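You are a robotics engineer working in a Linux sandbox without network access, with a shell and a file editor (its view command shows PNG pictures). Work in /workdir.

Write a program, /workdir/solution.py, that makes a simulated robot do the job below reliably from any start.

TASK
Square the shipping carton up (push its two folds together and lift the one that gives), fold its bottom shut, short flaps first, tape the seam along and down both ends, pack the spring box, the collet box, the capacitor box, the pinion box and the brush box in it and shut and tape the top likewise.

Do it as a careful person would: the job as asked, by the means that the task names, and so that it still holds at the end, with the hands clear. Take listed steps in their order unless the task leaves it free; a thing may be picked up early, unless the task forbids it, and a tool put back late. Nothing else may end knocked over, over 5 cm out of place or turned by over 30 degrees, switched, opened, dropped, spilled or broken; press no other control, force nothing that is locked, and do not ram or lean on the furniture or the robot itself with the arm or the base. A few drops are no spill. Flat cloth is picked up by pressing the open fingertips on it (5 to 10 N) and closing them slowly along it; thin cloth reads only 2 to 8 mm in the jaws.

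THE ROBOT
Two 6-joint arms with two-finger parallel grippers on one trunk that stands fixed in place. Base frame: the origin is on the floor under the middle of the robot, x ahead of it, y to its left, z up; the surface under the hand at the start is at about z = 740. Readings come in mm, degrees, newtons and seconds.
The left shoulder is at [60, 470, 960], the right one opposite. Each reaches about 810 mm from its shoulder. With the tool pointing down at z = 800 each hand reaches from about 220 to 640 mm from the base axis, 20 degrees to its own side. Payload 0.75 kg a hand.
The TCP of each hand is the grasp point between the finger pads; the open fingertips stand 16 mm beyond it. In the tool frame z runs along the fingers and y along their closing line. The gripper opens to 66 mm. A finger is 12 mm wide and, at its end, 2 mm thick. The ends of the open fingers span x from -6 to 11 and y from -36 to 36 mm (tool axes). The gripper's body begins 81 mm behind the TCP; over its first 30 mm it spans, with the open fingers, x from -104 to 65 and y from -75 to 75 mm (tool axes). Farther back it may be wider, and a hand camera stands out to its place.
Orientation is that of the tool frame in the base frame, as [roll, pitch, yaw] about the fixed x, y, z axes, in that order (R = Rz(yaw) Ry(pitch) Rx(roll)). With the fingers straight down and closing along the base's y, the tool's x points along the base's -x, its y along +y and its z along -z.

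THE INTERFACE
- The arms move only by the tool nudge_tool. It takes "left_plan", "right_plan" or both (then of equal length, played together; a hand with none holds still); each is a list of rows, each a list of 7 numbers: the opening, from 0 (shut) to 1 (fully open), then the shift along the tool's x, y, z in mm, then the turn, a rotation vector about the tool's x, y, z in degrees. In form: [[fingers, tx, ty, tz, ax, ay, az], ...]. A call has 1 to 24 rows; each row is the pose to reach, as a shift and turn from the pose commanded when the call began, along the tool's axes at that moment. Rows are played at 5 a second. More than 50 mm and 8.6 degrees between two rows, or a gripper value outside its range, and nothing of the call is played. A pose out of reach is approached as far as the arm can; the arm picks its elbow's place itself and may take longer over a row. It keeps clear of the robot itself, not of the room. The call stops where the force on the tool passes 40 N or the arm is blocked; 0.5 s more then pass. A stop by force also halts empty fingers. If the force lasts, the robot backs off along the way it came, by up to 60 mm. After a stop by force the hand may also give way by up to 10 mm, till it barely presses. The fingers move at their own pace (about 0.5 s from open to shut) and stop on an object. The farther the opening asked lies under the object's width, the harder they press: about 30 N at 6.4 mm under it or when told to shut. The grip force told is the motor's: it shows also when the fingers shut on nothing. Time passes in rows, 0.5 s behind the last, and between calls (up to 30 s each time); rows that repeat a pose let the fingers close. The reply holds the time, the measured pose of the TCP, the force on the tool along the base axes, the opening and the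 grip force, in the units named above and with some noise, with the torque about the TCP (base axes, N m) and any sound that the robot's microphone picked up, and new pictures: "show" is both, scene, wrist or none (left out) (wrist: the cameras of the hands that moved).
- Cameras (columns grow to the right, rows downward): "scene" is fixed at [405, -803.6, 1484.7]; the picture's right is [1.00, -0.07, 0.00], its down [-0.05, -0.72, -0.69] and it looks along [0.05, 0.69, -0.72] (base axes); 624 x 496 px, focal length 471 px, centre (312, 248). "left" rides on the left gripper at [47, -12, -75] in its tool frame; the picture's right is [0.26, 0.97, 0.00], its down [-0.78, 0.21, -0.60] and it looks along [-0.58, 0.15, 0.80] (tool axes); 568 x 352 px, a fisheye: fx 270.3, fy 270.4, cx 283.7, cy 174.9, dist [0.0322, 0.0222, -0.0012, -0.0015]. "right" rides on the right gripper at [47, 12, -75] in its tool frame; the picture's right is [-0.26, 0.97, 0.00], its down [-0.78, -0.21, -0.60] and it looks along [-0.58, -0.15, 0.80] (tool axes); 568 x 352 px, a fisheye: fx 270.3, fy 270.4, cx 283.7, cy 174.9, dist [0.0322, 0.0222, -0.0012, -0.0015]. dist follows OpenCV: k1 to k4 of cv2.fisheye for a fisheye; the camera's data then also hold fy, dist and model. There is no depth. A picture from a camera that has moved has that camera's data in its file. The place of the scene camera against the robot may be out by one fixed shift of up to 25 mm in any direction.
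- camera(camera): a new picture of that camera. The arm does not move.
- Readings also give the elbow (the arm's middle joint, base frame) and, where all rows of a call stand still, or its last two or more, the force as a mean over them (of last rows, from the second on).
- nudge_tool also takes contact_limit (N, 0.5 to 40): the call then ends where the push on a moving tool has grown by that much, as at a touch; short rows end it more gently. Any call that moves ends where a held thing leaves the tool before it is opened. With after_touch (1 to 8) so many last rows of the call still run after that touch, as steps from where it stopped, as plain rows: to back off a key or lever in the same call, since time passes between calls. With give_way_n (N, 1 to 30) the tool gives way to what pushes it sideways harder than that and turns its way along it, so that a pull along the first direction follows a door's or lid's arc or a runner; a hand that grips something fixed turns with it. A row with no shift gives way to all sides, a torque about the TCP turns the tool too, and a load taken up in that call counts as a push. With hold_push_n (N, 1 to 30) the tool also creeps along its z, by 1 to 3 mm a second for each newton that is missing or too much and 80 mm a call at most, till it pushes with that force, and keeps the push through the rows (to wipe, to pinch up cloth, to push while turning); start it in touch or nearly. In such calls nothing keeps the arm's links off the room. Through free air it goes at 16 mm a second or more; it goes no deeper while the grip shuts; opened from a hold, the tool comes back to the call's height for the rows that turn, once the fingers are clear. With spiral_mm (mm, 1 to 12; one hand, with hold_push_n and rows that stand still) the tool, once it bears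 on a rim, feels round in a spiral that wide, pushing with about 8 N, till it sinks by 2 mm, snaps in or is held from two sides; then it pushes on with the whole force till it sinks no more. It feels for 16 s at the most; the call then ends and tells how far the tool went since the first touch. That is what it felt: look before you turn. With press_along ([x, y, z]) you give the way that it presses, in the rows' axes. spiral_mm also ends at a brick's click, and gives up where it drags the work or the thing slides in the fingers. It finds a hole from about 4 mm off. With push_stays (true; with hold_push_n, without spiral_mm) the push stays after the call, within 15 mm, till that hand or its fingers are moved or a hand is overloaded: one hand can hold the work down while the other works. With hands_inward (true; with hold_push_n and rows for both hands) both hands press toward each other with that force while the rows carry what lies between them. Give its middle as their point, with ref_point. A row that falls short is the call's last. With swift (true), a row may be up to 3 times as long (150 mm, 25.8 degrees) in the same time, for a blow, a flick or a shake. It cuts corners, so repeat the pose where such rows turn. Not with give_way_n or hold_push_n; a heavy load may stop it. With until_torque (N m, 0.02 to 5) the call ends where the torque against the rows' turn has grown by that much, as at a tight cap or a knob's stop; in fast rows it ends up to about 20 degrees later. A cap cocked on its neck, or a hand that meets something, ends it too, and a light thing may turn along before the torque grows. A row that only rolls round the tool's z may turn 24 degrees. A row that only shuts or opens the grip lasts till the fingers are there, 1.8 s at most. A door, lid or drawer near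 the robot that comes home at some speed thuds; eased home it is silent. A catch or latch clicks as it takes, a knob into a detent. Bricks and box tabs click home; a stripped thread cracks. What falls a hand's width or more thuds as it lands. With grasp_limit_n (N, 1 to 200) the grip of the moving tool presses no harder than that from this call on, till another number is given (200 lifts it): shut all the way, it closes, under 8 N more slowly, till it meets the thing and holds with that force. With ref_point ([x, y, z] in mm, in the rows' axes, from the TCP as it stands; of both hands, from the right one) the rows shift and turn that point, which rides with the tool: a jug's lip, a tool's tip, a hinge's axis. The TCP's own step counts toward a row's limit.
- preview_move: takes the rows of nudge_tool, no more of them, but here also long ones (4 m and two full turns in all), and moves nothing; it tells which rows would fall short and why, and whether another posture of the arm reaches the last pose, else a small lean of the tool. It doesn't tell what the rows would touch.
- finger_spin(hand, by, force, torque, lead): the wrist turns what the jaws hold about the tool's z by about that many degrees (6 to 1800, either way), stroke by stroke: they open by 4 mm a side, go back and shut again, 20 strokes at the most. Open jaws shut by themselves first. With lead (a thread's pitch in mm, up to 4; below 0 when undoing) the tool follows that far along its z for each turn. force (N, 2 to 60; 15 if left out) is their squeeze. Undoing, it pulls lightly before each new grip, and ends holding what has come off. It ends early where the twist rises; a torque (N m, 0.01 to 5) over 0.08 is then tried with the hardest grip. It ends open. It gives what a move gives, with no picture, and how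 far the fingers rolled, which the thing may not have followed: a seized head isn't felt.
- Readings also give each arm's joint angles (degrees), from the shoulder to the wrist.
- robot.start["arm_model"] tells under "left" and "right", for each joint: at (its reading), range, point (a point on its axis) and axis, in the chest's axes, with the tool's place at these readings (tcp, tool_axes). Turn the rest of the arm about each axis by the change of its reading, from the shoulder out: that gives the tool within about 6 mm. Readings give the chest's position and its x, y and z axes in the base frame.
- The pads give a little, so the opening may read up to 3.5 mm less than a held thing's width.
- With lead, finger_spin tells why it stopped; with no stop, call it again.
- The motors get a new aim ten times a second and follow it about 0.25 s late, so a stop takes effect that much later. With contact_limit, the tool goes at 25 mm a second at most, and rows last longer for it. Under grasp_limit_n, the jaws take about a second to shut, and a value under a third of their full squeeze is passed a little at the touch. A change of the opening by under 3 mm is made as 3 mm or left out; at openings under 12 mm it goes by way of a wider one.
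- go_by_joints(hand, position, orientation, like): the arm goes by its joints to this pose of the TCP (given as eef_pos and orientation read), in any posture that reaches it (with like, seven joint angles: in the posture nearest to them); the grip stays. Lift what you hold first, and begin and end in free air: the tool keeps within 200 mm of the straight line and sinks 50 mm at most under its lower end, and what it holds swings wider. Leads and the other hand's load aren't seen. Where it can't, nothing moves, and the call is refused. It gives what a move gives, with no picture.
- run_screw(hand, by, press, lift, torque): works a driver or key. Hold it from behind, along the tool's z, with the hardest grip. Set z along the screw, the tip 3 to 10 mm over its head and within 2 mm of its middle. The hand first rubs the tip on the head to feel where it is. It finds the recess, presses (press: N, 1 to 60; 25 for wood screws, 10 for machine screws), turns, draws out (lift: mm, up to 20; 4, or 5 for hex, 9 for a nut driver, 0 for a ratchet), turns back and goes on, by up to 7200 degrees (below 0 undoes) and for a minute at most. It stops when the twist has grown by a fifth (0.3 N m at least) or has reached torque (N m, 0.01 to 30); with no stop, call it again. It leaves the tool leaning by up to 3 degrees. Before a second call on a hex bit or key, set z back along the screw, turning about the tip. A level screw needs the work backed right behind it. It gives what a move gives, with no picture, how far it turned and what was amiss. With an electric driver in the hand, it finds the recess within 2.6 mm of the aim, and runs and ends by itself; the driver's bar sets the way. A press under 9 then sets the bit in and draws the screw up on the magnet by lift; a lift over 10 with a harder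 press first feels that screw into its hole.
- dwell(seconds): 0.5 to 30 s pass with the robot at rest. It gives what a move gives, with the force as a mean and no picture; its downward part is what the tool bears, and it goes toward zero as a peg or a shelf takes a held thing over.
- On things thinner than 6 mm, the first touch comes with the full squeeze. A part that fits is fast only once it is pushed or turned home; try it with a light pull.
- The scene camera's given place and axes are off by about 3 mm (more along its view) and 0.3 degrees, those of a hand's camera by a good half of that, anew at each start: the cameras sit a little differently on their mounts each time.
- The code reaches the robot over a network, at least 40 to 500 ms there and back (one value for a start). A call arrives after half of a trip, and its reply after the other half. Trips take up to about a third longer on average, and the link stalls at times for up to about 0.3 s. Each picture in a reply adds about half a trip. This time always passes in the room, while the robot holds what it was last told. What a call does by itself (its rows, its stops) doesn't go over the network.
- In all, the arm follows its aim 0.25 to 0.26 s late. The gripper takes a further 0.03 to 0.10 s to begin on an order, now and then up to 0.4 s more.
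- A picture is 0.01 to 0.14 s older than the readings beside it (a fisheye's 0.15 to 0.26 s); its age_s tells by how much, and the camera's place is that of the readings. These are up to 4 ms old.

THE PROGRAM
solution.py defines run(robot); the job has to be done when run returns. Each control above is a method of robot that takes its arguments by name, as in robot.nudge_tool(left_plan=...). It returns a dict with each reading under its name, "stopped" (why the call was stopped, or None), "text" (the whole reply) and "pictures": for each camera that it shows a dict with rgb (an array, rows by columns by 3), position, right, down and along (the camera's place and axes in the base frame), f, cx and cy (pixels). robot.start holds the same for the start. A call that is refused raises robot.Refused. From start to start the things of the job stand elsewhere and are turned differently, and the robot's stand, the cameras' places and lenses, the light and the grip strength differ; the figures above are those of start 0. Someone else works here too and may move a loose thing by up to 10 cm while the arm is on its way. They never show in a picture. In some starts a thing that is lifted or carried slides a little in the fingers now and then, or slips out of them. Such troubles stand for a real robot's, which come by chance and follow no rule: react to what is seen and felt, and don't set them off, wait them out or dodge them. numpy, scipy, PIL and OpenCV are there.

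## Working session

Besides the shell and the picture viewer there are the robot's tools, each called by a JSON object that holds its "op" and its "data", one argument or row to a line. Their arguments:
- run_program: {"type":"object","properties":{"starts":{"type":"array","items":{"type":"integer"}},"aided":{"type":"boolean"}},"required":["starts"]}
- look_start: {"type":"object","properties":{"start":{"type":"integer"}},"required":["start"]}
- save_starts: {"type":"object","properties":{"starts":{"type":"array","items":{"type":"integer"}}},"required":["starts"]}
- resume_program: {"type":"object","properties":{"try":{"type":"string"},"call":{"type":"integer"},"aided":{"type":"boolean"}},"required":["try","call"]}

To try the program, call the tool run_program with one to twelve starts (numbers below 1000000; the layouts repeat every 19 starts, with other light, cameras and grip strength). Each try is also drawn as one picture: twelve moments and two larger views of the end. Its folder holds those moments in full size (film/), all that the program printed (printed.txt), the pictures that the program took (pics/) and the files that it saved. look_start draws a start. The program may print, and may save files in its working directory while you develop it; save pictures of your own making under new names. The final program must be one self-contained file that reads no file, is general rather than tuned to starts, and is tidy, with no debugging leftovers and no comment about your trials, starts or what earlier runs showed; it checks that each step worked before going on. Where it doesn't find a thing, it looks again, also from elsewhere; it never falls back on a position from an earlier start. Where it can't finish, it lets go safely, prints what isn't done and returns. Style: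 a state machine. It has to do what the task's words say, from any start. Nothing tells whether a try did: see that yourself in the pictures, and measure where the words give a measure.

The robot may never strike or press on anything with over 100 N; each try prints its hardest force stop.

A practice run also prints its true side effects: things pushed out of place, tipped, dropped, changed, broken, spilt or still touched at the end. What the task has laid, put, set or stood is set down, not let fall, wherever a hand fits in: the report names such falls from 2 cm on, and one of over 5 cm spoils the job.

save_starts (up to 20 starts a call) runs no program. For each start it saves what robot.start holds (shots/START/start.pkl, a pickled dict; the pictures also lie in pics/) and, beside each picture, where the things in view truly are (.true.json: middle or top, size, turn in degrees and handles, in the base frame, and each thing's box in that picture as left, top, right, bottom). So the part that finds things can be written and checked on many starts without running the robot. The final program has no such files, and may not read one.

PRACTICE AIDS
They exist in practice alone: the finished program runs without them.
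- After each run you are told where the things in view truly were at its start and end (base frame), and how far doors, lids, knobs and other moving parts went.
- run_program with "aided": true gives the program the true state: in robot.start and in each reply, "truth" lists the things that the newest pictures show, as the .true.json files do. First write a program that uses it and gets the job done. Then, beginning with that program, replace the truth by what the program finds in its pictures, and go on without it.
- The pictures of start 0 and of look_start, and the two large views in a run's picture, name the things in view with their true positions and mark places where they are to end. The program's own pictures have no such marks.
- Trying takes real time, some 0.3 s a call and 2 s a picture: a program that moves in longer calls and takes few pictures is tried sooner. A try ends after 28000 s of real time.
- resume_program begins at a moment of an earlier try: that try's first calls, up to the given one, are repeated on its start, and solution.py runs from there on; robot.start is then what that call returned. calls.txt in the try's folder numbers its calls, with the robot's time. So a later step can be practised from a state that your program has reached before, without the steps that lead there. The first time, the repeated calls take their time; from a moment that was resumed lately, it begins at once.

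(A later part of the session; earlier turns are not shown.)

```bash
cd /workdir; cat src/30_vision.py
```

```text
# ---------------------------------------------------------------- pictures

def ramp(value, low, high):
    return np.clip((value - low) / (high - low), 0, 1)


def cast(blocks, origin, rays):
    """For each ray, the distance to the first block that it meets, that block's number and the normal there."""
    turns = np.array([block.pose.R for block in blocks], np.float32)
    starts = np.array([block.pose.local(origin) for block in blocks], np.float32)[:, :, None]
    halves = np.array([block.half for block in blocks], np.float32)[:, :, None]
    inverse = 1 / (turns.transpose(0, 2, 1) @ rays.T.astype(np.float32) + np.float32(1e-9))
    middle, spread = -starts * inverse, halves * np.abs(inverse)
    enter = (middle - spread).max(1)
    enter[(enter > (middle + spread).min(1)) | (enter < 0)] = 1e6
    first, each = enter.argmin(0), np.arange(len(rays))
    return enter[first, each], first, turns[first, :, (middle - spread)[first, :, each].argmax(1)]


class View:
    """A picture, its camera, and the maps of colour that tell the things apart.

    The camera lies off its given pose by a shift and a turn `x`, which are known to within `spread`.
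    """

    HUES = {"brush": (6, 0.22), "pinion": (45, 0.33), "spring": (84, 0.24), "collet": (146, 0.1), "capacitor": (232, 0.1),
            "handle": (6, 0.22), "tape": (62, 0.42)}
    FINGER = np.array([[8, -1, 2], [8, 5, 2], [31, -1, -58], [31, 26, -58], [33, -1, -80], [33, 38, -80]], float)

    def __init__(self, name, picture, correction, arms):
        self.name = name
        given = Pose(np.array(picture["position"], float), axes(picture["along"], np.array(picture["right"], float)))
        self.pose = self.given = correction @ given
        self.x, self.spread = np.zeros(6), np.repeat((0.7, 0.07) if name == "scene" else (1.5, 0.35), 3)
        self.focal = np.array([picture["f"], picture.get("fy", picture["f"])], float)
        self.centre = np.array([picture["cx"], picture["cy"]], float) - 0.5
        self.warp = None if picture.get("dist") is None else np.r_[1, picture["dist"]][::-1]
        rgb = np.asarray(picture["rgb"], np.float32)
        self.size = np.array(rgb.shape[1::-1])
        red, green, blue = np.log(cv2.GaussianBlur(rgb, (0, 0), 0.7) + 12).transpose(2, 0, 1)
        self.light, self.chroma = (red + green + blue) / 3, np.dstack([red - green, green - blue])
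        self.clear = self.unhidden(arms)
        self.table, self.tints = np.array([0.18, 0.15]), {}

    def make(self, x):
        return Pose(self.given.p + x[:3], from_vector(x[3:]) @ self.given.R)

    def adjust(self, x):
        self.x, self.pose = x, self.make(x)

    def project(self, points, pose=None):
        local = (pose or self.pose).local(points)
        if self.warp is None:
            return self.centre + self.focal * local[..., :2] / np.maximum(local[..., 2:], 1)
        radius = np.hypot(local[..., :1], local[..., 1:2]) + 1e-9
        angle = np.arctan2(radius, local[..., 2:])
        return self.centre + self.focal * local[..., :2] / radius * angle * np.polyval(self.warp, np.minimum(angle, 1.5) ** 2)

    def rays(self, pixels):
        flat = (pixels - self.centre) / self.focal
        radius = np.hypot(flat[:, :1], flat[:, 1:]) + 1e-9
        angle = np.arctan(radius)
        for _ in range(0 if self.warp is None else 5):
            angle = radius / np.polyval(self.warp, np.minimum(angle, 1.5) ** 2)
        return np.hstack([flat / radius * np.sin(angle), np.cos(angle)]) @ self.pose.R.T

    def unhidden(self, arms):
        """1 where no part of the robot is in the picture."""
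        clear = np.ones(self.size[::-1], np.float32)
        for arm in arms:
            if arm.name == self.name:
                for side in (1, -1):
                    corners = (self.FINGER + Y * arm.opening / 2) * [1, side, 1]
                    corners = arm.pose.at(np.vstack([corners, corners * [-1, 1, 1]]))
                    points = np.linspace(corners[:, None], corners, 6).reshape(-1, 3)
                    cv2.fillConvexPoly(clear, cv2.convexHull(self.project(points).astype(np.int32)), 0)
                continue
            for *place, radius in arm.balls(arm.joints, laden=False):
                if self.pose.local(place)[2] > radius:
                    pixel = self.project(place)
                    cv2.circle(clear, pixel.astype(int), int(self.focal[0] * (radius + 6) / self.pose.local(place)[2]), 0, -1)
        return clear

    def at(self, image, pixels, beyond=cv2.BORDER_REPLICATE):
        pixels = np.asarray(pixels, np.float32)
        return cv2.remap(image, pixels.reshape(-1, *pixels.shape[-2:]), None, cv2.INTER_LINEAR,
                         borderMode=beyond).reshape(pixels.shape[:-1] + image.shape[2:])

    def shows(self, pixels):
        return self.at(self.clear, pixels, cv2.BORDER_CONSTANT) > 0.99

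    def table_chroma(self, covers):
        """The chroma at places on the table that look bare."""
        points = np.array(list(itertools.product(range(380, 620, 10), range(-600, 330, 10), [TABLE])))
        pixels = self.project(points)
        bare = self.shows(pixels)
        if covers:
            bare &= cast([Block(block.pose, block.half + 15) for block in covers], self.pose.p, self.rays(pixels))[0] > 1e5
        chroma = self.at(self.chroma, pixels)[bare]
        return chroma[(chroma.min(1) > 0.06) & (chroma.max(1) < 0.45)]

    def tint(self, kind):
        """How much each pixel has the colour of a kind of thing: 0 for not at all, 1 or more for plainly."""
        if kind not in self.tints:
            chroma = self.chroma - self.table
            if kind == "carton":
                tint = ramp(chroma @ [-0.5, 1], 0.01, 0.13) * ramp(chroma[..., 0], -0.4, -0.25)
            elif kind == "gun":
                tint = np.maximum(self.tint("handle"), self.tint("tape hue"))
            elif kind in BOXES:
                tint = np.maximum(self.tint(kind + " hue"), self.tint("glare"))
            elif kind in ("table", "glare"):
                unlike = np.linalg.norm(chroma, axis=2)
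                light = self.light - np.median(self.light[unlike <= max(0.05, unlike.min())])
                if kind == "table":
                    tint = ramp(unlike, 0.12, 0.06) * ramp(light, -0.8, -0.5)
                else:
                    tint = ramp(unlike, 0.07, 0.15) * ramp(light, 0, 0.15)
            else:
                hue, least = self.HUES[kind.split()[0]]
                a, b = (chroma + [0.17, 0.13]).transpose(2, 0, 1)
                off_hue = np.abs(wrap(np.degrees(np.arctan2(b, a)) - hue))
                tint = 3 * ramp(np.hypot(a, b), least, least + 0.48) * ramp(off_hue, 26, 16)
                tint = cv2.morphologyEx(tint, cv2.MORPH_CLOSE, np.ones((3, 3)))
            self.tints[kind] = tint.astype(np.float32)
        return self.tints[kind]


# ---------------------------------------------------------------- fitting shapes to pictures

Edges = namedtuple("Edges", "block local pixel normal outline")


def places(blocks, number, local):
    origins, turns = np.array([block.pose.p for block in blocks]), np.array([block.pose.R * block.half for block in blocks])
    return origins[number] + np.einsum("nij,nj->ni", turns[number], local)


def edge_points(blocks, spacing):
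    """Points on all edges: the block's number, the place as a share of its half size and the edge's direction."""
    rows = []
    for (number, block), axis in itertools.product(enumerate(blocks), range(3)):
        count = int(2 * block.half[axis] / spacing)
        along = np.outer((2 * np.arange(count) + 1) / max(count, 1) - 1, np.eye(3)[axis])
        for a, b in itertools.product((1, -1), repeat=2):
            local = along + [(0, a, b), (a, 0, b), (a, b, 0)][axis]
            rows.append(np.column_stack([np.full(count, number), local, np.tile(block.pose.R[:, axis], (count, 1))]))
    rows = np.vstack(rows)
    return rows[:, 0].astype(int), rows[:, 1:4], rows[:, 4:]


def edges_in(view, kind, blocks, covers=(), masked=True):
    """The points where a view should show a thing's outline, with the normal outward, or a carton's inner edges."""
    number, local, direction = edge_points(blocks, 9 if kind == "carton" else 5)
    points = places(blocks, number, local)
    pixel = view.project(points)
    keep = np.flatnonzero(view.shows(pixel) if masked else view.pose.local(points)[:, 2] > 0)
    depth = cast(blocks + list(covers), view.pose.p, view.rays(pixel[keep]))[0]
    keep = keep[depth > np.linalg.norm(points[keep] - view.pose.p, axis=1) - 2]
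    tangent = view.project(points[keep] + direction[keep]) - pixel[keep]
    normal = tangent[:, ::-1] * [1, -1] / (np.linalg.norm(tangent, axis=1, keepdims=True) + 1e-9)
    beside = pixel[keep] + np.array([-3.5, -0.7, 0.7, 3.5])[:, None, None] * normal
    depth, _, face = cast(blocks, view.pose.p, view.rays(beside.reshape(-1, 2)))
    depth, face = depth.reshape(4, len(keep)), face.reshape(4, len(keep), 3)
    hit = depth < 1e5
    outline = (hit[0] == hit[1]) & (hit[2] == hit[3]) & (hit[1] != hit[2])
    inner = hit.all(0) & ((np.abs((face[0] * face[3]).sum(1)) < 0.87) | (np.abs(depth[1] - depth[2]) > 25))
    useful = outline | inner & (kind == "carton")
    normal[hit[3] & outline] *= -1
    return Edges(number[keep][useful], local[keep][useful], pixel[keep][useful], normal[useful], outline[useful])


def contrasts(view, kind, edges, reach):
    """How strongly the picture shows each edge at each whole offset along its normal; brightly lit card has little colour."""
    if not len(edges.block):
        return np.zeros((0, 2 * reach + 1))
    across = np.arange(-reach - 3, reach + 4)[:, None] * edges.normal[:, None]
    along = np.array([-1.5, 0, 1.5])[:, None, None, None] * (edges.normal[:, None, ::-1] * [1, -1])
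    pixels = edges.pixel[:, None] + across + along

    def drop(image, weights):
        return ndimage.correlate1d(view.at(image, pixels).mean(0), weights, axis=1)[:, 3:-3]

    step = [0.25, 0.35, 0.4, 0, -0.4, -0.35, -0.25]
    outline = np.maximum(drop(view.tint(kind), step), 0.7 * ramp(drop(view.light, step), 0.1, 0.45) if kind == "carton" else 0)
    inner = np.tanh(np.abs(drop(view.light, [0.1, 0.35, 0.55, 0, -0.55, -0.35, -0.1])) / 0.25)
    shown = ndimage.minimum_filter1d(view.shows(pixels[1]), 5, axis=1)[:, 3:-3]
    return np.where(edges.outline[:, None], outline, 0.8 * inner) * shown


def evidence(views, kind, thing, covers=()):
    """For each point on a thing's edges: its block, whether it is on the outline, and whether its view confirms it."""
    blocks = thing.blocks()
    edges = [edges_in(view, kind, blocks, covers) for view in views]
    confirmed = [contrasts(view, kind, found, 2).max(1) > 0.3 for view, found in zip(views, edges)]
    return np.concatenate([e.block for e in edges]), np.concatenate([e.outline for e in edges]), np.concatenate(confirmed)


def support(views, kind, thing, covers=()):
    """The share of a thing's outline that the views confirm. A scrap counts for little, the gun's handle for half."""
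    block, outline, confirmed = evidence(views, kind, thing, covers)
    parts = [outline & (block == 0), outline & (block > 0)] if kind == "gun" else [outline]
    return np.mean([confirmed[part].sum() / (part.sum() + 5) for part in parts])


def merit(views, carton, covers):
    """How many of the pictures' edges a carton explains, less those that it claims in vain."""
    edges = [edges_in(view, "carton", carton.blocks(), covers) for view in views]
    return sum((np.minimum(contrasts(view, "carton", found, 3).max(1), 0.8) - 0.35) @ np.where(found.outline, 1, 0.5)
               for view, found in zip(views, edges))


def slid(thing, x):
    """The thing shifted over the table by the first two numbers and turned by the third."""
    return thing.moved(thing.pose.turned(Z, x[2]) + [x[0], x[1], 0])


def fit(views, kind, make, spread, reaches, covers=()):
    """Adjusts a thing and the cameras till its edges lie on those in the pictures.

    `make` builds the thing from numbers that are 0 to within `spread`; edges are sought within `reaches` pixels.
    """
    count = len(spread)
    spread = np.concatenate([spread] + [view.spread for view in views])
    x = np.concatenate([np.zeros(count)] + [view.x for view in views])
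    for reach in reaches:
        shapes = [make(x[:count] + step).blocks() for step in np.vstack([np.zeros(count), 0.1 * np.eye(count)])]
        slopes, misses, weights = [], [], []
        for index, view in enumerate(views):
            edges = edges_in(view, kind, shapes[0], covers)
            points = [places(shape, edges.block, edges.local) for shape in shapes]
            moved = [view.project(p) for p in points[1:]]
            moved += [view.project(points[0], view.make(view.x + step)) for step in 0.1 * np.eye(6)]
            slope = np.zeros((len(edges.block), len(x)))
            slope[:, np.r_[:count, count + 6 * index + np.arange(6)]] = ((moved - edges.pixel) * edges.normal).sum(2).T / 0.1
            offsets, seen = np.arange(-reach, reach + 1), contrasts(view, kind, edges, reach)
            best = (np.minimum(seen, 0.8 + 0.2 * seen) * np.exp(-(offsets / reach) ** 2)).argmax(1)
            strength = seen[np.arange(len(best)), best]
            peak = np.maximum(seen - 0.5 * strength[:, None], 0) * (np.abs(offsets - offsets[best, None]) <= 2)
            slopes.append(slope)
            misses.append(peak @ offsets / (peak.sum(1) + 1e-9))
            weights.append(ramp(strength, 0.15, 0.6) * np.where(edges.outline, 1, 0.5))
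        slopes, misses, weights = np.vstack(slopes), np.concatenate(misses), np.concatenate(weights)
        change, scale = np.zeros(len(x)), max(reach / 4, 0.8)
        for tolerance in (2 * scale, scale, scale):
            trusted = slopes.T * weights / (1 + ((misses - slopes @ change) / tolerance) ** 2) / (1.5 * scale) ** 2
            change = np.linalg.solve(trusted @ slopes + np.diag(spread ** -2), trusted @ misses - x / spread ** 2)
        x = x + change
        for view, part in zip(views, x[count:].reshape(-1, 6)):
            view.adjust(part)
    return make(x[:count])


def search(views, kind, thing, radius, turns, count=3):
    """Slides and turns a thing over the table; gives it at the few places where its outline suits the views best."""
    stride = 12 if kind == "carton" else 7
    steps = np.arange(-radius, radius + 1, stride)
    shifts = np.array(list(itertools.product(steps, steps, [0])), float)
    scores, turned = np.zeros((len(turns), len(shifts))), [thing.moved(thing.pose.turned(Z, angle)) for angle in turns]
    for view in views:
        blur = np.clip(0.6 * stride * view.focal[0] / norm(thing.pose.p - view.pose.p), 1.5, 7)
        tint = cv2.GaussianBlur(np.minimum(view.tint(kind), 1), (0, 0), blur)
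        for score, option in zip(scores, turned):
            blocks = option.blocks()
            edges = edges_in(view, kind, blocks, masked=False)
            some = np.flatnonzero(edges.outline)[::edges.outline.sum() // 50 + 1]
            if len(some):
                pixels = view.project(places(blocks, edges.block[some], edges.local[some]) + shifts[:, None])
                inside, outside = (view.at(tint, pixels + side * 1.3 * blur * edges.normal[some]) for side in (-1, 1))
                score += ((inside - outside) * view.shows(pixels)).mean(1)
    found = []
    for _ in range(count):
        angle, place = np.unravel_index(scores.argmax(), scores.shape)
        found.append(turned[angle].moved(turned[angle].pose + shifts[place]))
        scores[np.ix_(np.abs(np.array(turns) - turns[angle]) < 20, np.linalg.norm(shifts - shifts[place], axis=1) < 30)] = -9
    return found


def spots(views, kind, height, covers=()):
    """Where patches of a thing's colour lie if they are at that height and not part of a cover, the largest first."""
    found = []
    for view in views:
        _, _, stats, centres = cv2.connectedComponentsWithStats((view.tint(kind + " hue") * view.clear > 0.6).astype(np.uint8))
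        rays = view.rays(centres[1:])
        distances = (height - view.pose.p[2]) / np.minimum(rays[:, 2], -0.01)
        bare = cast(covers, view.pose.p, rays)[0] > distances if covers else 1
        found += zip(bare * stats[1:, 4] * (distances / view.focal[0]) ** 2, view.pose.p + distances[:, None] * rays)
    chosen = []
    for area, place in sorted(found, key=lambda spot: -spot[0]):
        if area > 250 and 180 < place[0] < 850 and -850 < place[1] < 550 and all(norm(place - other) > 25 for other in chosen):
            chosen.append(place)
    return chosen


class Eyes:
    """Takes pictures and finds the things in them."""

    SURE, PLAIN, FAINT = 0.9, 0.8, 0.6

    def __init__(self, rig):
        self.rig = rig
        self.arms = {arm.name: arm for arm in rig.arms}
        self.scene_place = np.array(rig.robot.start["pictures"]["scene"]["position"], float)
        self.scene_correction = upright(np.zeros(3), 0)
        self.table = {name: np.array([0.18, 0.15]) for name in ("scene", "left", "right")}

    def views(self, *names):
        views = []
        for name in names:
            picture = self.rig.call("camera", camera=name)["pictures"][name]
            view = View(name, picture, self.arms[name].correction if name in self.arms else self.scene_correction, self.rig.arms)
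            view.table = self.table[name]
            views.append(view)
        return views

    def balance(self, views, covers):
        """Learns the table's colour as one camera shows it; the table is less yellow than a carton on it."""
        chroma = np.vstack([view.table_chroma(covers) for view in views])
        if len(chroma) > 100:
            yellow = chroma @ [-0.5, 1]
            self.table[views[0].name] = np.median(chroma[yellow <= np.percentile(yellow, 80 if covers else 55)], 0)
        for view in views:
            view.table, view.tints = self.table[view.name], {}

    def refine(self, views, kind, guess, covers=(), reaches=(14, 10, 7, 5, 3, 3)):
        """Fits a thing that rests on the table, starting from a guess; gives it and its support."""
        spread, free = [25, 25, 12], []
        if kind == "carton" and guess.shear > 10:
            free = [flap for flap in range(4) if guess.bends[flap] != 90]
            spread += [0.7 if 90 in guess.bends else 12] + [15] * len(free)

        def make(x):
            thing = slid(guess, x)
            if len(x) > 3:
                bends = np.array(guess.bends)
                bends[free] += x[4:]
                thing = Carton(thing.pose, guess.shear + x[3], tuple(bends))
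                thing = thing.settled() if thing.lying else thing
            return thing

        starts = [view.x for view in views]
        thing = fit(views, kind, make, spread, reaches, covers)
        share = support(views, kind, thing, covers)
        for view, start in zip(views, starts):
            view.adjust(start)
        return thing, share

    def locate(self, views, kind, guess, covers=(), radius=130, turns=range(-40, 41, 10)):
        """Finds a thing at or round the place where it is expected; gives it and its support."""
        best = self.refine(views, kind, guess, covers)
        for option in search(views, kind, guess, radius, turns) if best[1] < self.SURE else []:
            best = max(best, self.refine(views, kind, option, covers), key=lambda result: result[1])
            if best[1] >= self.SURE:
                break
        return best

    def carton(self, views, guesses, covers):
        """Finds the carton as the guess that suits the views best, trying every bend of each flap; gives it and its support."""
        def worth(carton):
            return merit(views, carton, covers)

        def swept(carton):
            for flap in (1, 3, 0, 2) if carton.shear > 14 and not carton.lying else ():
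                if carton.bends[flap] != 90 and (flap % 2 or max(carton.bends[1:4:2]) < 35):
                    bends = np.arange(-92.0, 61 if flap % 2 else 101, 8)
                    carton = max([carton] + [carton.bent([flap], bend) for bend in bends], key=worth)
            return self.refine(views, "carton", carton, covers, (7, 5, 3, 3))

        results = [swept(self.refine(views, "carton", guess, covers)[0]) for guess in guesses]
        for guess in guesses:
            if max(results, key=lambda result: worth(result[0]))[1] < self.PLAIN:
                results.append(swept(self.locate(views, "carton", guess, covers)[0]))
        return max(results, key=lambda result: worth(result[0]))

    def free_places(self, views, covers):
        """Places for a box: well inside the table's front and left edges, and clear of what is neither table nor known."""
        grid = np.mgrid[150:680:5, -450:600:5, TABLE:TABLE + 1].transpose(3, 1, 2, 0)[0]
        points, covers = grid.reshape(-1, 3), [Block(block.pose, block.half + 6) for block in covers]
        votes, steps, options = np.full(len(points), -0.05), np.arange(-800, 900, 5), []
        for view in views:
            pixels = view.project(points)
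            bare = cast(covers, view.pose.p, view.rays(pixels))[0] > 1e5
            votes += (view.at(view.tint("table"), pixels) - 0.5) * view.shows(pixels) * bare
        for yaw in range(-24, 25, 2):
            outward = (points @ turn(Z, yaw))[:, :2] * [-1, 1]
            totals = np.histogram2d(*outward.T, steps, weights=votes * (points[:, 0] < 600))[0].cumsum(0).cumsum(1)
            corner = steps[1:][list(np.unravel_index(totals.argmax(), totals.shape))]
            options.append((totals.max(), (corner - outward).min(1).reshape(grid.shape[:2])))
        depth = max(options, key=lambda option: option[0])[1]
        unknown = ndimage.binary_opening((votes.reshape(depth.shape) < -0.25) & (depth > 15), np.ones((5, 5)))
        free = (depth > 42) & ~ndimage.binary_dilation(unknown, np.hypot(*np.mgrid[-70:71:5, -70:71:5]) <= 70)
        return grid[::3, ::3][free[::3, ::3] & (grid[::3, ::3, 0] < 600)]

    def tape_is_whole(self, views, carton, depth):
        """Whether a band more orange than the card beside it runs along the seam and so far down both ends."""
        lid = fit(views, "carton", partial(slid, carton), [8, 8, 4], (10, 7, 5, 3, 3)).lid
        end, across = Carton.LENGTH / 2 + Carton.BOARD, np.outer([-58, -50, -42, -10, 0, 10, 42, 50, 58], Y)
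        path = [(x * X, Z) for x in range(-100, 101, 20)]
        path += [(side * end * X - z * Z, side * X) for side in (1, -1) for z in range(10, depth + 1, 20)]
        verdicts = []
        for place, normal in path:
            points, surpluses = lid.at(place + across), []
            for view in views:
                pixels = view.project(points)
                if unit(view.pose.p - lid.at(place)) @ lid.R @ normal > 0.2 and view.shows(pixels).all():
                    orange = view.at(view.chroma, pixels).sum(1)
                    surpluses.append(np.median(orange[3:6]) - np.median(np.delete(orange, [3, 4, 5])))
            verdicts += [max(surpluses) > 0.1] if surpluses else []
        return all(verdicts) and len(verdicts) > 0.75 * len(path)

    def find(self, views, kind, shapes, covers):
        """Finds the gun or a box by its colour, as one of its shapes; gives it and its support, less for a half-hidden box."""
        best = None, 0.0
        colour, radius, turns = ("tape", 63, range(-180, 180, 12)) if kind == "gun" else (kind, 21, range(0, 180, 15))
        for shape in shapes:
            patches = spots(views, colour, shape.pose.p[2], covers)
            for place in [place for place in patches if all(gap(block, place) > 5 for block in covers)][:8]:
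                for option in search(views, kind, shape.moved(Pose(place, shape.pose.R)), radius, turns, 2):
                    thing, share = self.refine(views, kind, option, covers, (7, 5, 3, 3))
                    hidden = 0 if kind == "gun" else min((~view.shows(view.project(thing.footprint()))).sum() for view in views)
                    best = max(best, (thing, share - 0.15 * (hidden + (shape is not shapes[0]))), key=lambda result: result[1])
                if best[1] >= self.SURE:
                    return best
            if best[1] >= self.PLAIN:
                break
        return best

    def register(self, view, carton):
        """Finds a hand camera's pose from the carton that it shows."""
        view.spread = np.repeat([15, 4.0], 3)
        for right, down in itertools.product((0, 5, -5), repeat=2):
            view.adjust(np.r_[0, 0, 0, view.given.R @ [right, down, 0]])
            fit([view], "carton", lambda x: carton, [], (32, 28, 20, 14, 10, 7, 5, 3, 3))
            if support([view], "carton", carton) > self.PLAIN:
                return True
        return False

    def calibrate(self, scene, carton, shots):
        """Finds the errors of the scene camera and of the arms from views of the flat carton: {arm: [(joints, view)]}."""
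        scene.spread = np.array([0.1, 0.1, 12, 0.15, 0.15, 0.05])
        carton = fit([scene], "carton", partial(slid, carton), [25, 25, 12], (7, 5, 3, 3))
        for arm, taken in shots.items():
            self.balance([view for _, view in taken], carton.blocks())
        shots = {arm: [shot for shot in taken if self.register(shot[1], carton)] for arm, taken in shots.items()}
        if min(len(taken) for taken in shots.values()) < 4:
            raise Setback("the hand cameras do not show the carton well")
        spread = np.r_[12, 12, np.tile([1, 0.7, 0.8, 2.5, 2.5, 3, 4, 4, 3], 2)]

        def misses(x):
            rows = [x / spread]
            for (arm, taken), errors in zip(shots.items(), x[2:].reshape(2, 9)):
                for joints, view in taken:
                    camera = (arm.forward(joints + errors[:6]) + errors[6:]) @ arm.forward(joints).inverse() @ view.given
                    error = camera @ view.pose.inverse()
                    rows += [(error.at(carton.pose.p) - carton.pose.p - [x[0], x[1], 0]) / 1.5, to_vector(error.R) / 0.5]
            return np.concatenate(rows)

        x = optimize.least_squares(misses, np.zeros(len(spread)), loss="soft_l1", f_scale=2).x
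        for arm, errors in zip(shots, x[2:].reshape(2, 9)):
            arm.calibrate(errors[:6], errors[6:])
        shift = np.r_[x[:2], 0]
        self.scene_correction = (scene.pose + shift) @ scene.given.inverse() @ self.scene_correction
        return carton.moved(carton.pose + shift)

    def held_gun(self, views, hold, covers):
        """The hand's pose in the frame of the gun that it holds, and the support for it."""
        hand, starts, results = self.arms["right"].pose, [view.x for view in views], []
        for pivot in (0, 14, -14, 28):
            def make(x):
                return Gun(hand @ Pose(x[:3], from_vector(x[3:] + pivot * Y)) @ hold.inverse())

            gun = fit(views, "gun", make, [6, 0.5, 6, 0.3, 10, 0.3], (20, 14, 10, 7, 5, 3, 3), covers)
            results.append((gun.pose.inverse() @ hand, support(views, "gun", gun, covers)))
            for view, start in zip(views, starts):
                view.adjust(start)
            if results[-1][1] > self.PLAIN:
                break
        return max(results, key=lambda result: result[1])
```

```bash
cd /workdir; tail -70 runs/116_start1018/log.txt | cut -c1-190; echo; echo ------; tail -120 runs/116_start20003/log.txt | cut -c1-190
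```

```text
   find spr 0.76 d[2 2 0] y0 
   find col 0.95 d[1 4 0] y-1 
   find cap 0.91 d[5 2 0] y-2 
   find pin 0.96 d[3 4 0] y-4 
   find bru 0.95 d[2 0 0] y-1 
   free_places 877 [ 300. -450.] [585. 345.] 
== #44 t=117 r=73 clear
   locate col 0.92 d[2 0 0] y-1 
#54 ('picked', 'collet', (0, 0, 0, 0)) l[0 1 0]o41 C[ 478 -227  747] y-71 t0 w2 b0/0/0/0
#58 ('down', 'collet') l[-2  1  0]o41  box[-474    9 -102] y-18 t0
   locate col 0.92 d[0 2 0] y-1 
== #64 t=167 r=101 slide
   locate 0.94 d[0 0 0] y-1 w0 b0/0/0/0  C[ 478 -227  747] y-71 t0 w2 b-0/0/0/0 
#73 [(28, -1), (10, -1)] l[-2  1  1]o0 r[-4 -2  0]o0 C[ 479 -228  747] y-71 t0 w2 b0/0/0/0
#74 dragged l[1 0 1]o0 r[-4 -1  0]o0 C[ 458 -191  747] y-84 t0 w2 b0/0/0/0
   carton 0.99 d[ 0 -1  0] y-0 w0 b0/0/0/-0  C[ 457 -190  747] y-84 t0 w2 b0/0/0/0 
== #80 t=202 r=125 open_up
   locate 0.96 d[0 1 0] y-1 w0 b0/0/0/-0  C[ 457 -190  747] y-84 t0 w2 b0/0/0/0 
#88 ('down', 408) l[-2  3  0]o3 r[-5  0 -3]o13 C[ 457 -190  747] y-84 t0 w2 b0/0/0/0
#89 ('touch', -2) l[-6 -6  0]o3 r[ 0 -4  0]o13 C[ 456 -195  747] y-83 t0 w2 b0/0/0/0
#90 ('touch', -3) l[ 0 -1  0]o2 r[-1  0  0]o13 C[ 456 -196  747] y-83 t0 w2 b0/0/0/0
#91 ('pushed', -9) l[0 0 0]o2 r[ 2 -9  5]o12 C[ 457 -194  763] y-83 t0 w14 b0/0/0/0
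#92 ('45', -56) l[ 0  1 -1]o1 r[ 6 -5  8]o24 C[ 457 -167  804] y-82 t0 w53 b0/0/0/0
#93 95 l[1 1 0]o2 r[ 17 -33  -5]o23 C[ 463 -162  827] y-79 t2 w120 b0/0/0/0
#95 let go l[1 0 0]o3 r[0 1 1]o24 C[ 460 -214  822] y-85 t3 w79 b0/0/0/0
   carton 0.98 d[ 1 -1  0] y-0 w-0 b0/0/0/-4  C[ 454 -221  817] y-85 t0 w78 b0/0/0/0 
== #102 t=261 r=172 place
   locate 0.96 d[ 2 -1  0] y-1 w-0 b-2/1/-1/-6  C[ 454 -221  817] y-85 t0 w78 b0/0/0/0 
#106 (1, 25, -40, -55, 1) r[ 1 -1  2]o66 C[ 454 -221  817] y-85 t0 w78 b0/0/0/0
#107 around r[1 1 2]o66 
#109 pinched r[ 2 -1  2]o2 C[ 430 -217  848] y-87 t17 w69 b0/-7/-0/0
#111 carried r[0 0 3]o2 C[ 450 -156  881] y-44 t5 w75 b0/-2/-1/0
   carton 0.92 d[2 0 0] y-1 w1 b1/2/-2/-4  C[ 443 -160  864] y-42 t0 w75 b0/1/-2/0 
== #120 t=306 r=203 square_up
#125 [(50, 1), (0, 1)] l[-1 -1  4]o36 r[1 1 5]o36 C[ 443 -160  864] y-42 t0 w75 b0/1/-2/0
   locate 0.93 d[2 1 0] y-1 w-0 b1/1/-1/-0  C[ 443 -160  864] y-42 t0 w75 b0/1/-2/0 
#133 pinched l[1 0 6]o3 r[1 0 6]o3 C[ 436 -155  870] y-40 t4 w73 b0/4/9/-0
#134 90 l[ 4  3 -8]o2 r[ 1 -3  2]o2 C[ 443 -147  877] y-45 t6 w89 b0/2/12/2
#135 138 l[  0   0 -10]o2 r[ 5 -3 -3]o3 C[ 385 -124  874] y-45 t9 w135 b-3/-4/0/7
#136 held l[ -1  -1 -10]o2 r[ 3 -3 -2]o3 C[ 385 -124  874] y-45 t9 w135 b-4/-4/0/8
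#137 down l[7 2 3]o2 r[1 0 5]o2 C[ 442 -147  869] y-45 t4 w89 b-2/2/0/2
!! 138 left hand out of reach, approached as far as the arm can: row 1 (row 1: the arm can't take that pose from this posture; short by 0.0 mm and 4.0 degrees)
   carton 0.94 d[ 2 -1  0] y-1 w1 b1/1/-1/-2  C[ 424 -141  864] y-49 t0 w88 b-1/1/-1/1 4s
== #147 t=384 r=262 crease_short
#150 (24, 0, -1) r[-1  0  3]o46 C[ 424 -141  864] y-49 t0 w88 b-1/1/-1/1
   locate 0.93 d[ 1 -1  0] y-0 w0 b2/-0/-1/2  C[ 424 -141  864] y-49 t0 w88 b-1/1/-1/1 
#155 rolled r[ 2 -3  1]o2 C[ 425 -141  865] y-48 t1 w88 b-1/1/57/1
   carton 0.92 d[ 1 -1  0] y-1 w1 b1/1/-10/0  C[ 426 -139  864] y-48 t0 w88 b-1/1/31/1 4s
== #165 t=440 r=302 crease_short
#167 (-24, 16, 1) r[-1 -1  1]o46 C[ 426 -139  864] y-48 t0 w88 b-1/1/31/1
   locate 0.90 d[ 1 -3  0] y1 w1 b2/-2/-2/3  C[ 426 -139  864] y-48 t0 w88 b-1/1/31/1 
#172 rolled r[-4  3 -1]o2 C[ 426 -142  865] y-48 t0 w88 b56/1/31/1
   carton 0.90 d[ 1 -2  0] y-0 w1 b1/1/-84/-1  C[ 428 -144  864] y-47 t0 w87 b31/1/31/1 4s
== #181 t=490 r=339 crease_short
#184 (24, -16, -1) r[1 1 3]o46 C[ 428 -144  864] y-47 t0 w87 b31/1/31/1
   locate 0.86 d[ 1 -1  0] y-1 w1 b1/-1/-87/1  C[ 428 -144  864] y-47 t0 w87 b31/1/31/1 
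crease_short: the fingers have missed the flap
   carton 0.88 d[ 1 -2  0] y-1 w1 b1/1/-84/-1  C[ 428 -144  864] y-47 t0 w87 b31/1/31/1 4s
== #200 t=545 r=373 crease_short
#203 (24, -16, -1) r[ 0 -2  5]o46 
   locate 0.83 d[ 1 -1  0] y-0 w1 b1/-1/-85/1  C[ 428 -144  864] y-47 t0 w87 b31/1/31/1 
crease_short: the fingers have missed the flap
   carton 0.87 d[ 1 -1  0] y-1 w1 b1/1/-84/-1  C[ 428 -144  864] y-47 t0 w87 b31/1/31/1 4s
== #219 t=599 r=406 crease_short
#222 (24, -16, -1) r[1 0 3]o46 
   locate 0.85 d[ 0 -1  0] y-1 w1 b1/-2/-87/2  C[ 428 -144  864] y-47 t0 w87 b31/1/31/1 
crease_short: the fingers have missed the flap
   carton 0.89 d[ 1 -1  0] y-0 w1 b1/1/-84/-1  C[ 428 -144  864] y-47 t0 w87 b31/1/31/1 4s
Giving up at 'crease_short': the bottom is not shut and taped; the spring box is not packed; the collet box is not packed; the capacitor box is not packed; the pinion box is not packed; the 
end r=449 cpu=47

------
   locate 0.96 d[ 1 -1  0] y0 w-1 b-0/-1/-1/-2  C[ 457 -217  819] y-83 t0 w84 b-0/0/0/0 
#108 (1, 25, -20, -55, 1) r[ 1 -1  1]o66 C[ 457 -217  819] y-83 t0 w84 b-0/0/0/0
#109 around r[0 0 1]o66 
#111 pinched r[ 2 -1  1]o3 C[ 435 -220  848] y-82 t17 w84 b-0/-6/0/0
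#112 carried r[-1  0  3]o3 C[ 451 -154  875] y-44 t6 w84 b-0/-2/0/0
   carton 0.95 d[2 2 0] y-0 w1 b1/2/-0/-2  C[ 446 -158  864] y-45 t0 w84 b-0/1/0/0 
== #121 t=324 r=214 crease_short
#124 (24, 0, -1) r[-1 -1  3]o46 C[ 446 -158  864] y-44 t0 w84 b-0/1/0/0
   locate 0.97 d[2 2 0] y-0 w1 b1/1/-0/-1  C[ 446 -158  864] y-44 t0 w84 b-0/1/0/0 
#129 rolled r[ 4 -4  0]o3 C[ 443 -158  866] y-46 t1 w86 b-0/1/57/-2
   carton 0.94 d[2 1 0] y-0 w1 b1/1/0/-1  C[ 442 -157  864] y-46 t0 w85 b-0/1/30/-2 4s
== #139 t=380 r=252 crease_short
#141 (-24, 8, 1) r[-1  0  3]o46 C[ 442 -157  864] y-46 t0 w85 b-0/1/30/-2
   locate 0.97 d[1 0 0] y-0 w2 b1/0/0/-1  C[ 442 -157  864] y-46 t0 w85 b-0/1/30/-2 
#146 rolled r[-3  2 -3]o3 C[ 442 -158  864] y-46 t0 w86 b55/-2/30/-2
   carton 0.96 d[3 2 0] y-0 w1 b2/1/0/-1  C[ 444 -160  864] y-46 t0 w86 b31/-1/30/-1 4s
== #155 t=434 r=290 fold_short
   locate 0.96 d[2 1 0] y0 w1 b-0/-0/-1/-0  C[ 444 -160  864] y-46 t0 w86 b31/-1/30/-1 
#163 deep l[17  7  7]o0 r[ 3 -7  1]o0 C[ 455 -161  864] y-50 t0 w86 b146/-2/142/-2
   carton 0.95 d[2 2 0] y-0 w1 b0/0/1/-1  C[ 448 -160  864] y-47 t0 w87 b92/-1/89/-2 4s
== #171 t=494 r=333 fold_long
#173 [(-53, 42), (15, 32)] l[ 1 -1  5]o0 r[0 1 1]o0 C[ 448 -160  864] y-47 t0 w87 b92/-1/89/-2
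   locate 0.96 d[1 1 0] y-0 w2 b-1/-0/0/0  C[ 448 -160  864] y-47 t0 w87 b92/-1/89/-2 
#179 [0. 0.] l[ 3  3 -9]o0 r[1 0 1]o0 C[ 446 -162  865] y-47 t1 w87 b92/5/89/8
#180 [ 0.6 -0.1] l[ 9  8 -8]o0 r[ 0 -3 -2]o0 C[ 447 -163  864] y-47 t0 w87 b89/11/89/21
#181 [2.4 0.1] l[ 4  7 -8]o0 r[ 0 -2 -2]o0 C[ 444 -164  864] y-46 t0 w87 b89/13/88/24
#182 [3.3 0.2] l[ 5  5 -3]o0 r[ 0 -4 -4]o0 C[ 440 -170  864] y-45 t0 w87 b89/22/88/42
#183 [4.2 0.2] l[-45 -22 -27]o0 r[ 1  0 -3]o0 C[ 381 -223  864] y-31 t0 w87 b88/7/89/24
#184 [-2.  -0.4] l[-19  -8 -18]o0 r[ 1 -1 -4]o0 C[ 383 -220  864] y-31 t0 w88 b88/5/88/24
#185 [-2. -1.] l[-11  -3 -18]o0 r[0 1 7]o0 C[ 384 -217  864] y-31 t0 w88 b88/-2/88/25
#186 [-2.   0.2] l[-11  -3 -19]o0 r[1 2 6]o0 C[ 384 -217  864] y-31 t0 w88 b88/-3/88/25
#187 [-2.   1.4] l[ -8   2 -24]o0 r[ 1  4 20]o0 C[ 382 -221  864] y-31 t0 w88 b88/-20/88/32
#188 [-2.   5.3] l[ -7   2 -26]o0 r[ 0  3 18]o0 C[ 382 -222  864] y-31 t0 w88 b88/-22/88/33
#189 [-2.  6.] l[ -7   3 -26]o0 r[ 0  3 18]o0 C[ 381 -222  864] y-31 t0 w88 b88/-23/88/33
   carton 0.98 d[2 1 0] y-0 w1 b-0/-1/1/-1  C[ 376 -228  864] y-32 t0 w88 b88/-12/88/25 5s
== #196 t=561 r=383 place
   locate 0.94 d[0 4 0] y-0 w1 b1/3/2/-1  C[ 376 -228  864] y-32 t0 w88 b88/-12/88/25 
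#200 (3, 0, 20, -45, 1) r[ 0 -1  1]o66 C[ 376 -228  864] y-32 t0 w88 b88/-12/88/25
#201 around r[ 0 -1  1]o66 
#203 pinched r[ 0 -1  1]o2 C[ 375 -229  864] y-32 t0 w88 b88/-12/88/24
#204 carried r[ 0 -1  1]o2 C[ 442 -163  866] y-46 t2 w88 b88/-12/88/22
   carton 0.96 d[2 1 0] y-0 w1 b0/1/-0/-0  C[ 443 -161  864] y-46 t0 w88 b88/-12/88/23 3s
== #213 t=604 r=412 fold_long
#215 [(-53, 42), (15, 32)] l[-1 -2  5]o0 r[-1  0 -1]o0 C[ 443 -161  864] y-46 t0 w88 b88/-12/88/23
   locate 0.96 d[2 1 0] y-0 w1 b-1/0/1/0  C[ 443 -161  864] y-46 t0 w88 b88/-12/88/23 
#221 [0. 0.] l[-4 -2 -2]o0 r[1 0 0]o0 C[ 440 -165  864] y-45 t0 w88 b88/-8/88/27
#222 [-1.  -0.1] l[-2 -1 -4]o0 r[1 0 0]o0 C[ 432 -173  864] y-44 t0 w88 b88/-4/88/35
#223 [-1.5 -0.3] l[-22 -13  -4]o0 r[1 1 0]o0 C[ 407 -201  864] y-39 t0 w87 b88/-9/88/25
#224 [-2.  -0.5] l[-15  -7  -8]o0 r[1 1 0]o0 C[ 404 -203  864] y-38 t0 w87 b88/-9/88/25
#225 [-2.  -0.7] l[-12  -6  -9]o0 r[ 0 -1 -2]o0 C[ 400 -209  864] y-38 t0 w87 b88/-9/88/25
#226 [-2. -1.] l[-11  -3 -13]o0 r[-1 -2 -4]o0 C[ 397 -213  864] y-37 t0 w87 b88/-9/88/25
#227 [-2.  -1.5] l[-10  -1 -19]o0 r[ 0 -1 -1]o0 C[ 396 -214  864] y-37 t0 w87 b88/-9/88/34
#228 [-2.  -1.7] l[-3  1 -7]o0 r[-1 -1 -2]o0 C[ 396 -214  864] y-37 t0 w87 b88/-9/89/45
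   carton 0.97 d[1 3 0] y-0 w1 b-0/-1/1/-1  C[ 402 -205  864] y-37 t0 w87 b88/-9/89/25 7s
== #235 t=665 r=461 place
   locate 0.94 d[0 3 0] y0 w1 b1/-0/2/-1  C[ 402 -205  864] y-37 t0 w87 b88/-9/89/25 
#239 (3, 0, 20, -45, 1) r[-1  0  2]o66 C[ 402 -205  864] y-37 t0 w87 b88/-9/89/25
#240 around r[0 0 3]o66 
#242 pinched r[ 0 -1  3]o3 C[ 402 -206  864] y-37 t0 w87 b88/-9/88/24
#243 carried r[ 0 -1  2]o2 C[ 443 -164  866] y-46 t1 w88 b88/-9/88/23
   carton 0.96 d[2 1 0] y-0 w1 b0/0/-0/-0  C[ 444 -163  864] y-46 t0 w88 b88/-9/88/25 3s
== #252 t=710 r=492 fold_long
#254 [(-53, 42), (15, 32)] l[-1 -1  3]o0 r[0 1 2]o0 C[ 444 -163  864] y-46 t0 w88 b88/-9/88/25
   locate 0.97 d[1 1 0] y0 w2 b0/-0/1/-0  C[ 444 -163  864] y-46 t0 w88 b88/-9/88/25 
#261 [0. 0.] l[-4 -3  1]o0 r[ 0 -1  0]o0 C[ 439 -167  864] y-45 t0 w88 b88/-8/88/28
#262 [-1.   0.1] l[ 0  2 -2]o0 r[ 0 -1  0]o0 C[ 434 -171  864] y-45 t0 w88 b88/-4/88/33
#263 [-0.8  0.2] l[-25 -15  -1]o0 r[ 1 -1  0]o0 C[ 403 -205  864] y-39 t0 w87 b88/-9/88/25
#264 [-2.   0.2] l[-15  -8  -4]o0 r[1 0 0]o0 C[ 402 -206  864] y-39 t0 w87 b88/-9/88/25
#265 [-2.  0.] l[-12  -6  -7]o0 r[ 1 -1 -2]o0 C[ 398 -211  864] y-38 t0 w87 b88/-9/88/25
#266 [-2.  -0.4] l[-10  -4  -8]o0 r[ 1 -1 -3]o0 C[ 396 -214  864] y-38 t0 w87 b88/-9/88/25
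#267 [-2.  -0.9] l[ -9  -2 -13]o0 r[ 0  0 -1]o0 C[ 395 -215  864] y-38 t0 w87 b88/-9/88/34
#268 [-2.  -1.1] l[-4  0 -6]o0 r[-2 -2 -2]o0 C[ 395 -216  864] y-38 t0 w87 b88/-9/89/45
   carton 0.97 d[2 3 0] y-0 w1 b-0/-1/1/-1  C[ 401 -207  864] y-38 t0 w87 b88/-9/89/25 7s
== #275 t=772 r=541 place
   locate 0.95 d[1 4 0] y-0 w1 b0/1/2/-1  C[ 401 -207  864] y-38 t0 w87 b88/-9/89/25 
#279 (3, 0, 20, -45, 1) r[-1  0  2]o66 C[ 401 -207  864] y-38 t0 w87 b88/-9/89/25
#280 around r[0 1 1]o66 
#282 pinched r[0 1 1]o3 C[ 402 -207  864] y-38 t0 w87 b88/-9/88/24
#283 carried r[ 0 -1  2]o2 C[ 444 -165  867] y-46 t2 w88 b88/-9/88/22
   carton 0.94 d[2 1 0] y0 w1 b0/0/-0/-0  C[ 446 -163  864] y-46 t0 w88 b88/-9/88/24 4s
== #292 t=817 r=573 fold_long
#294 [(-53, 42), (15, 32)] l[-1  0  5]o0 r[-1  1  0]o0 C[ 446 -163  864] y-46 t0 w88 b88/-9/88/24
   locate 0.97 d[1 1 0] y0 w1 b-0/-0/1/0  C[ 446 -163  864] y-46 t0 w88 b88/-9/88/24 
#300 [0. 0.] l[-3 -2 -4]o0 r[1 0 0]o0 C[ 443 -166  864] y-45 t0 w88 b88/-8/88/27
#301 [-0.8 -0.1] l[-1  0 -6]o0 r[1 0 0]o0 C[ 436 -173  864] y-44 t0 w88 b88/-5/88/34
#302 [-1.  -0.2] l[-24 -14  -4]o0 r[1 0 0]o0 C[ 408 -204  864] y-38 t0 w87 b88/-9/88/25
#303 [-2.  -0.3] l[-14  -7  -5]o0 r[ 1  0 -1]o0 C[ 407 -205  864] y-38 t0 w87 b88/-9/88/25
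#304 [-2.  -0.5] l[-13  -5 -10]o0 r[ 1  0 -2]o0 C[ 403 -211  864] y-37 t0 w87 b88/-9/88/25
#305 [-2.  -0.9] l[-10  -3 -13]o0 r[ 0 -1 -3]o0 C[ 401 -214  864] y-37 t0 w87 b88/-9/88/25
#306 [-2.  -1.4] l[ -9  -1 -20]o0 r[ 0  0 -1]o0 C[ 400 -215  864] y-37 t0 w87 b88/-9/88/34
#307 [-2.  -1.7] l[-3  1 -7]o0 r[-1 -1 -1]o0 C[ 399 -216  864] y-37 t0 w87 b88/-9/89/45
   carton 0.97 d[2 2 0] y-0 w1 b-0/-1/1/-1  C[ 404 -207  864] y-37 t0 w87 b88/-9/89/25 7s
== #314 t=879 r=620 place
   locate 0.94 d[0 3 0] y0 w1 b1/0/2/-1  C[ 404 -207  864] y-37 t0 w87 b88/-9/89/25 
#318 (3, 0, 20, -45, 1) r[0 0 2]o66 C[ 404 -207  864] y-37 t0 w87 b88/-9/89/25
#319 around r[0 1 2]o66 
#321 pinched r[0 0 1]o3 C[ 405 -207  864] y-37 t0 w88 b88/-9/88/24
#322 carried r[0 1 3]o2 C[ 443 -163  867] y-46 t2 w88 b88/-9/88/21
   carton 0.95 d[2 1 0] y-0 w1 b0/0/-0/-0  C[ 445 -162  864] y-46 t0 w88 b88/-9/88/24 3s
== #331 t=924 r=652 fold_long
#333 [(-53, 42), (15, 32)] l[0 1 4]o0 r[0 0 0]o0 C[ 445 -162  864] y-46 t0 w88 b88/-9/88/24
   locate 0.96 d[1 1 0] y0 w1 b0/-0/1/-0  C[ 445 -162  864] y-46 t0 w88 b88/-9/88/24 
#339 [0. 0.] l[-4 -3 -3]o0 r[1 1 0]o0 C[ 441 -165  864] y-44 t0 w88 b88/-8/88/28
#340 [-0.9 -0.2] l[ 0  1 -4]o0 r[1 2 0]o0 C[ 435 -172  864] y-45 t0 w88 b88/-5/88/35
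#341 [-1.  -0.5] l[-24 -13  -5]o0 r[1 2 1]o0 C[ 406 -203  864] y-39 t0 w87 b88/-9/88/25
#342 [-2.  -0.9] l[-15  -7  -7]o0 r[1 1 0]o0 C[ 405 -204  864] y-39 t0 w87 b88/-9/88/25
#343 [-2. -1.] l[-12  -5 -12]o0 r[ 0  0 -2]o0 C[ 401 -209  864] y-38 t0 w87 b88/-9/88/25
#344 [-2.  -1.2] l[-10  -3 -13]o0 r[-1 -1 -3]o0 C[ 398 -213  864] y-38 t0 w87 b88/-9/88/25
#345 [-2.  -1.6] l[ -9   0 -19]o0 r[ 1 -1 -1]o0 C[ 397 -214  864] y-38 t0 w87 b88/-9/88/33
#346 [-2.  -1.7] l[-2  1 -7]o0 r[-1 -2 -2]o0 C[ 396 -215  864] y-38 t0 w87 b88/-8/89/45
   carton 0.97 d[2 3 0] y-0 w1 b-0/-1/1/-1  C[ 402 -207  864] y-38 t0 w87 b88/-9/89/25 7s
== #353 t=985 r=699 place
   locate 0.94 d[0 3 0] y-0 w1 b1/1/2/-1  C[ 402 -207  864] y-38 t0 w87 b88/-9/89/25 
#357 (3, 0, 20, -45, 1) r[-1  0  2]o66 C[ 402 -207  864] y-38 t0 w87 b88/-9/89/25
#358 around r[0 0 2]o66 
#360 pinched r[0 0 2]o2 C[ 402 -208  864] y-38 t0 w87 b88/-9/88/24
#361 carried r[ 0 -2  1]o2 C[ 444 -165  866] y-46 t1 w88 b88/-9/88/23
   carton 0.95 d[2 1 0] y-0 w1 b0/0/-0/-0  C[ 445 -164  864] y-46 t0 w88 b88/-9/88/25 3s
Giving up at 'fold_long': the bottom is not shut and taped; the spring box is not packed; the collet box is not packed; the capacitor box is not packed; the pinion box is not packed; the bru
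end r=740 cpu=90
```

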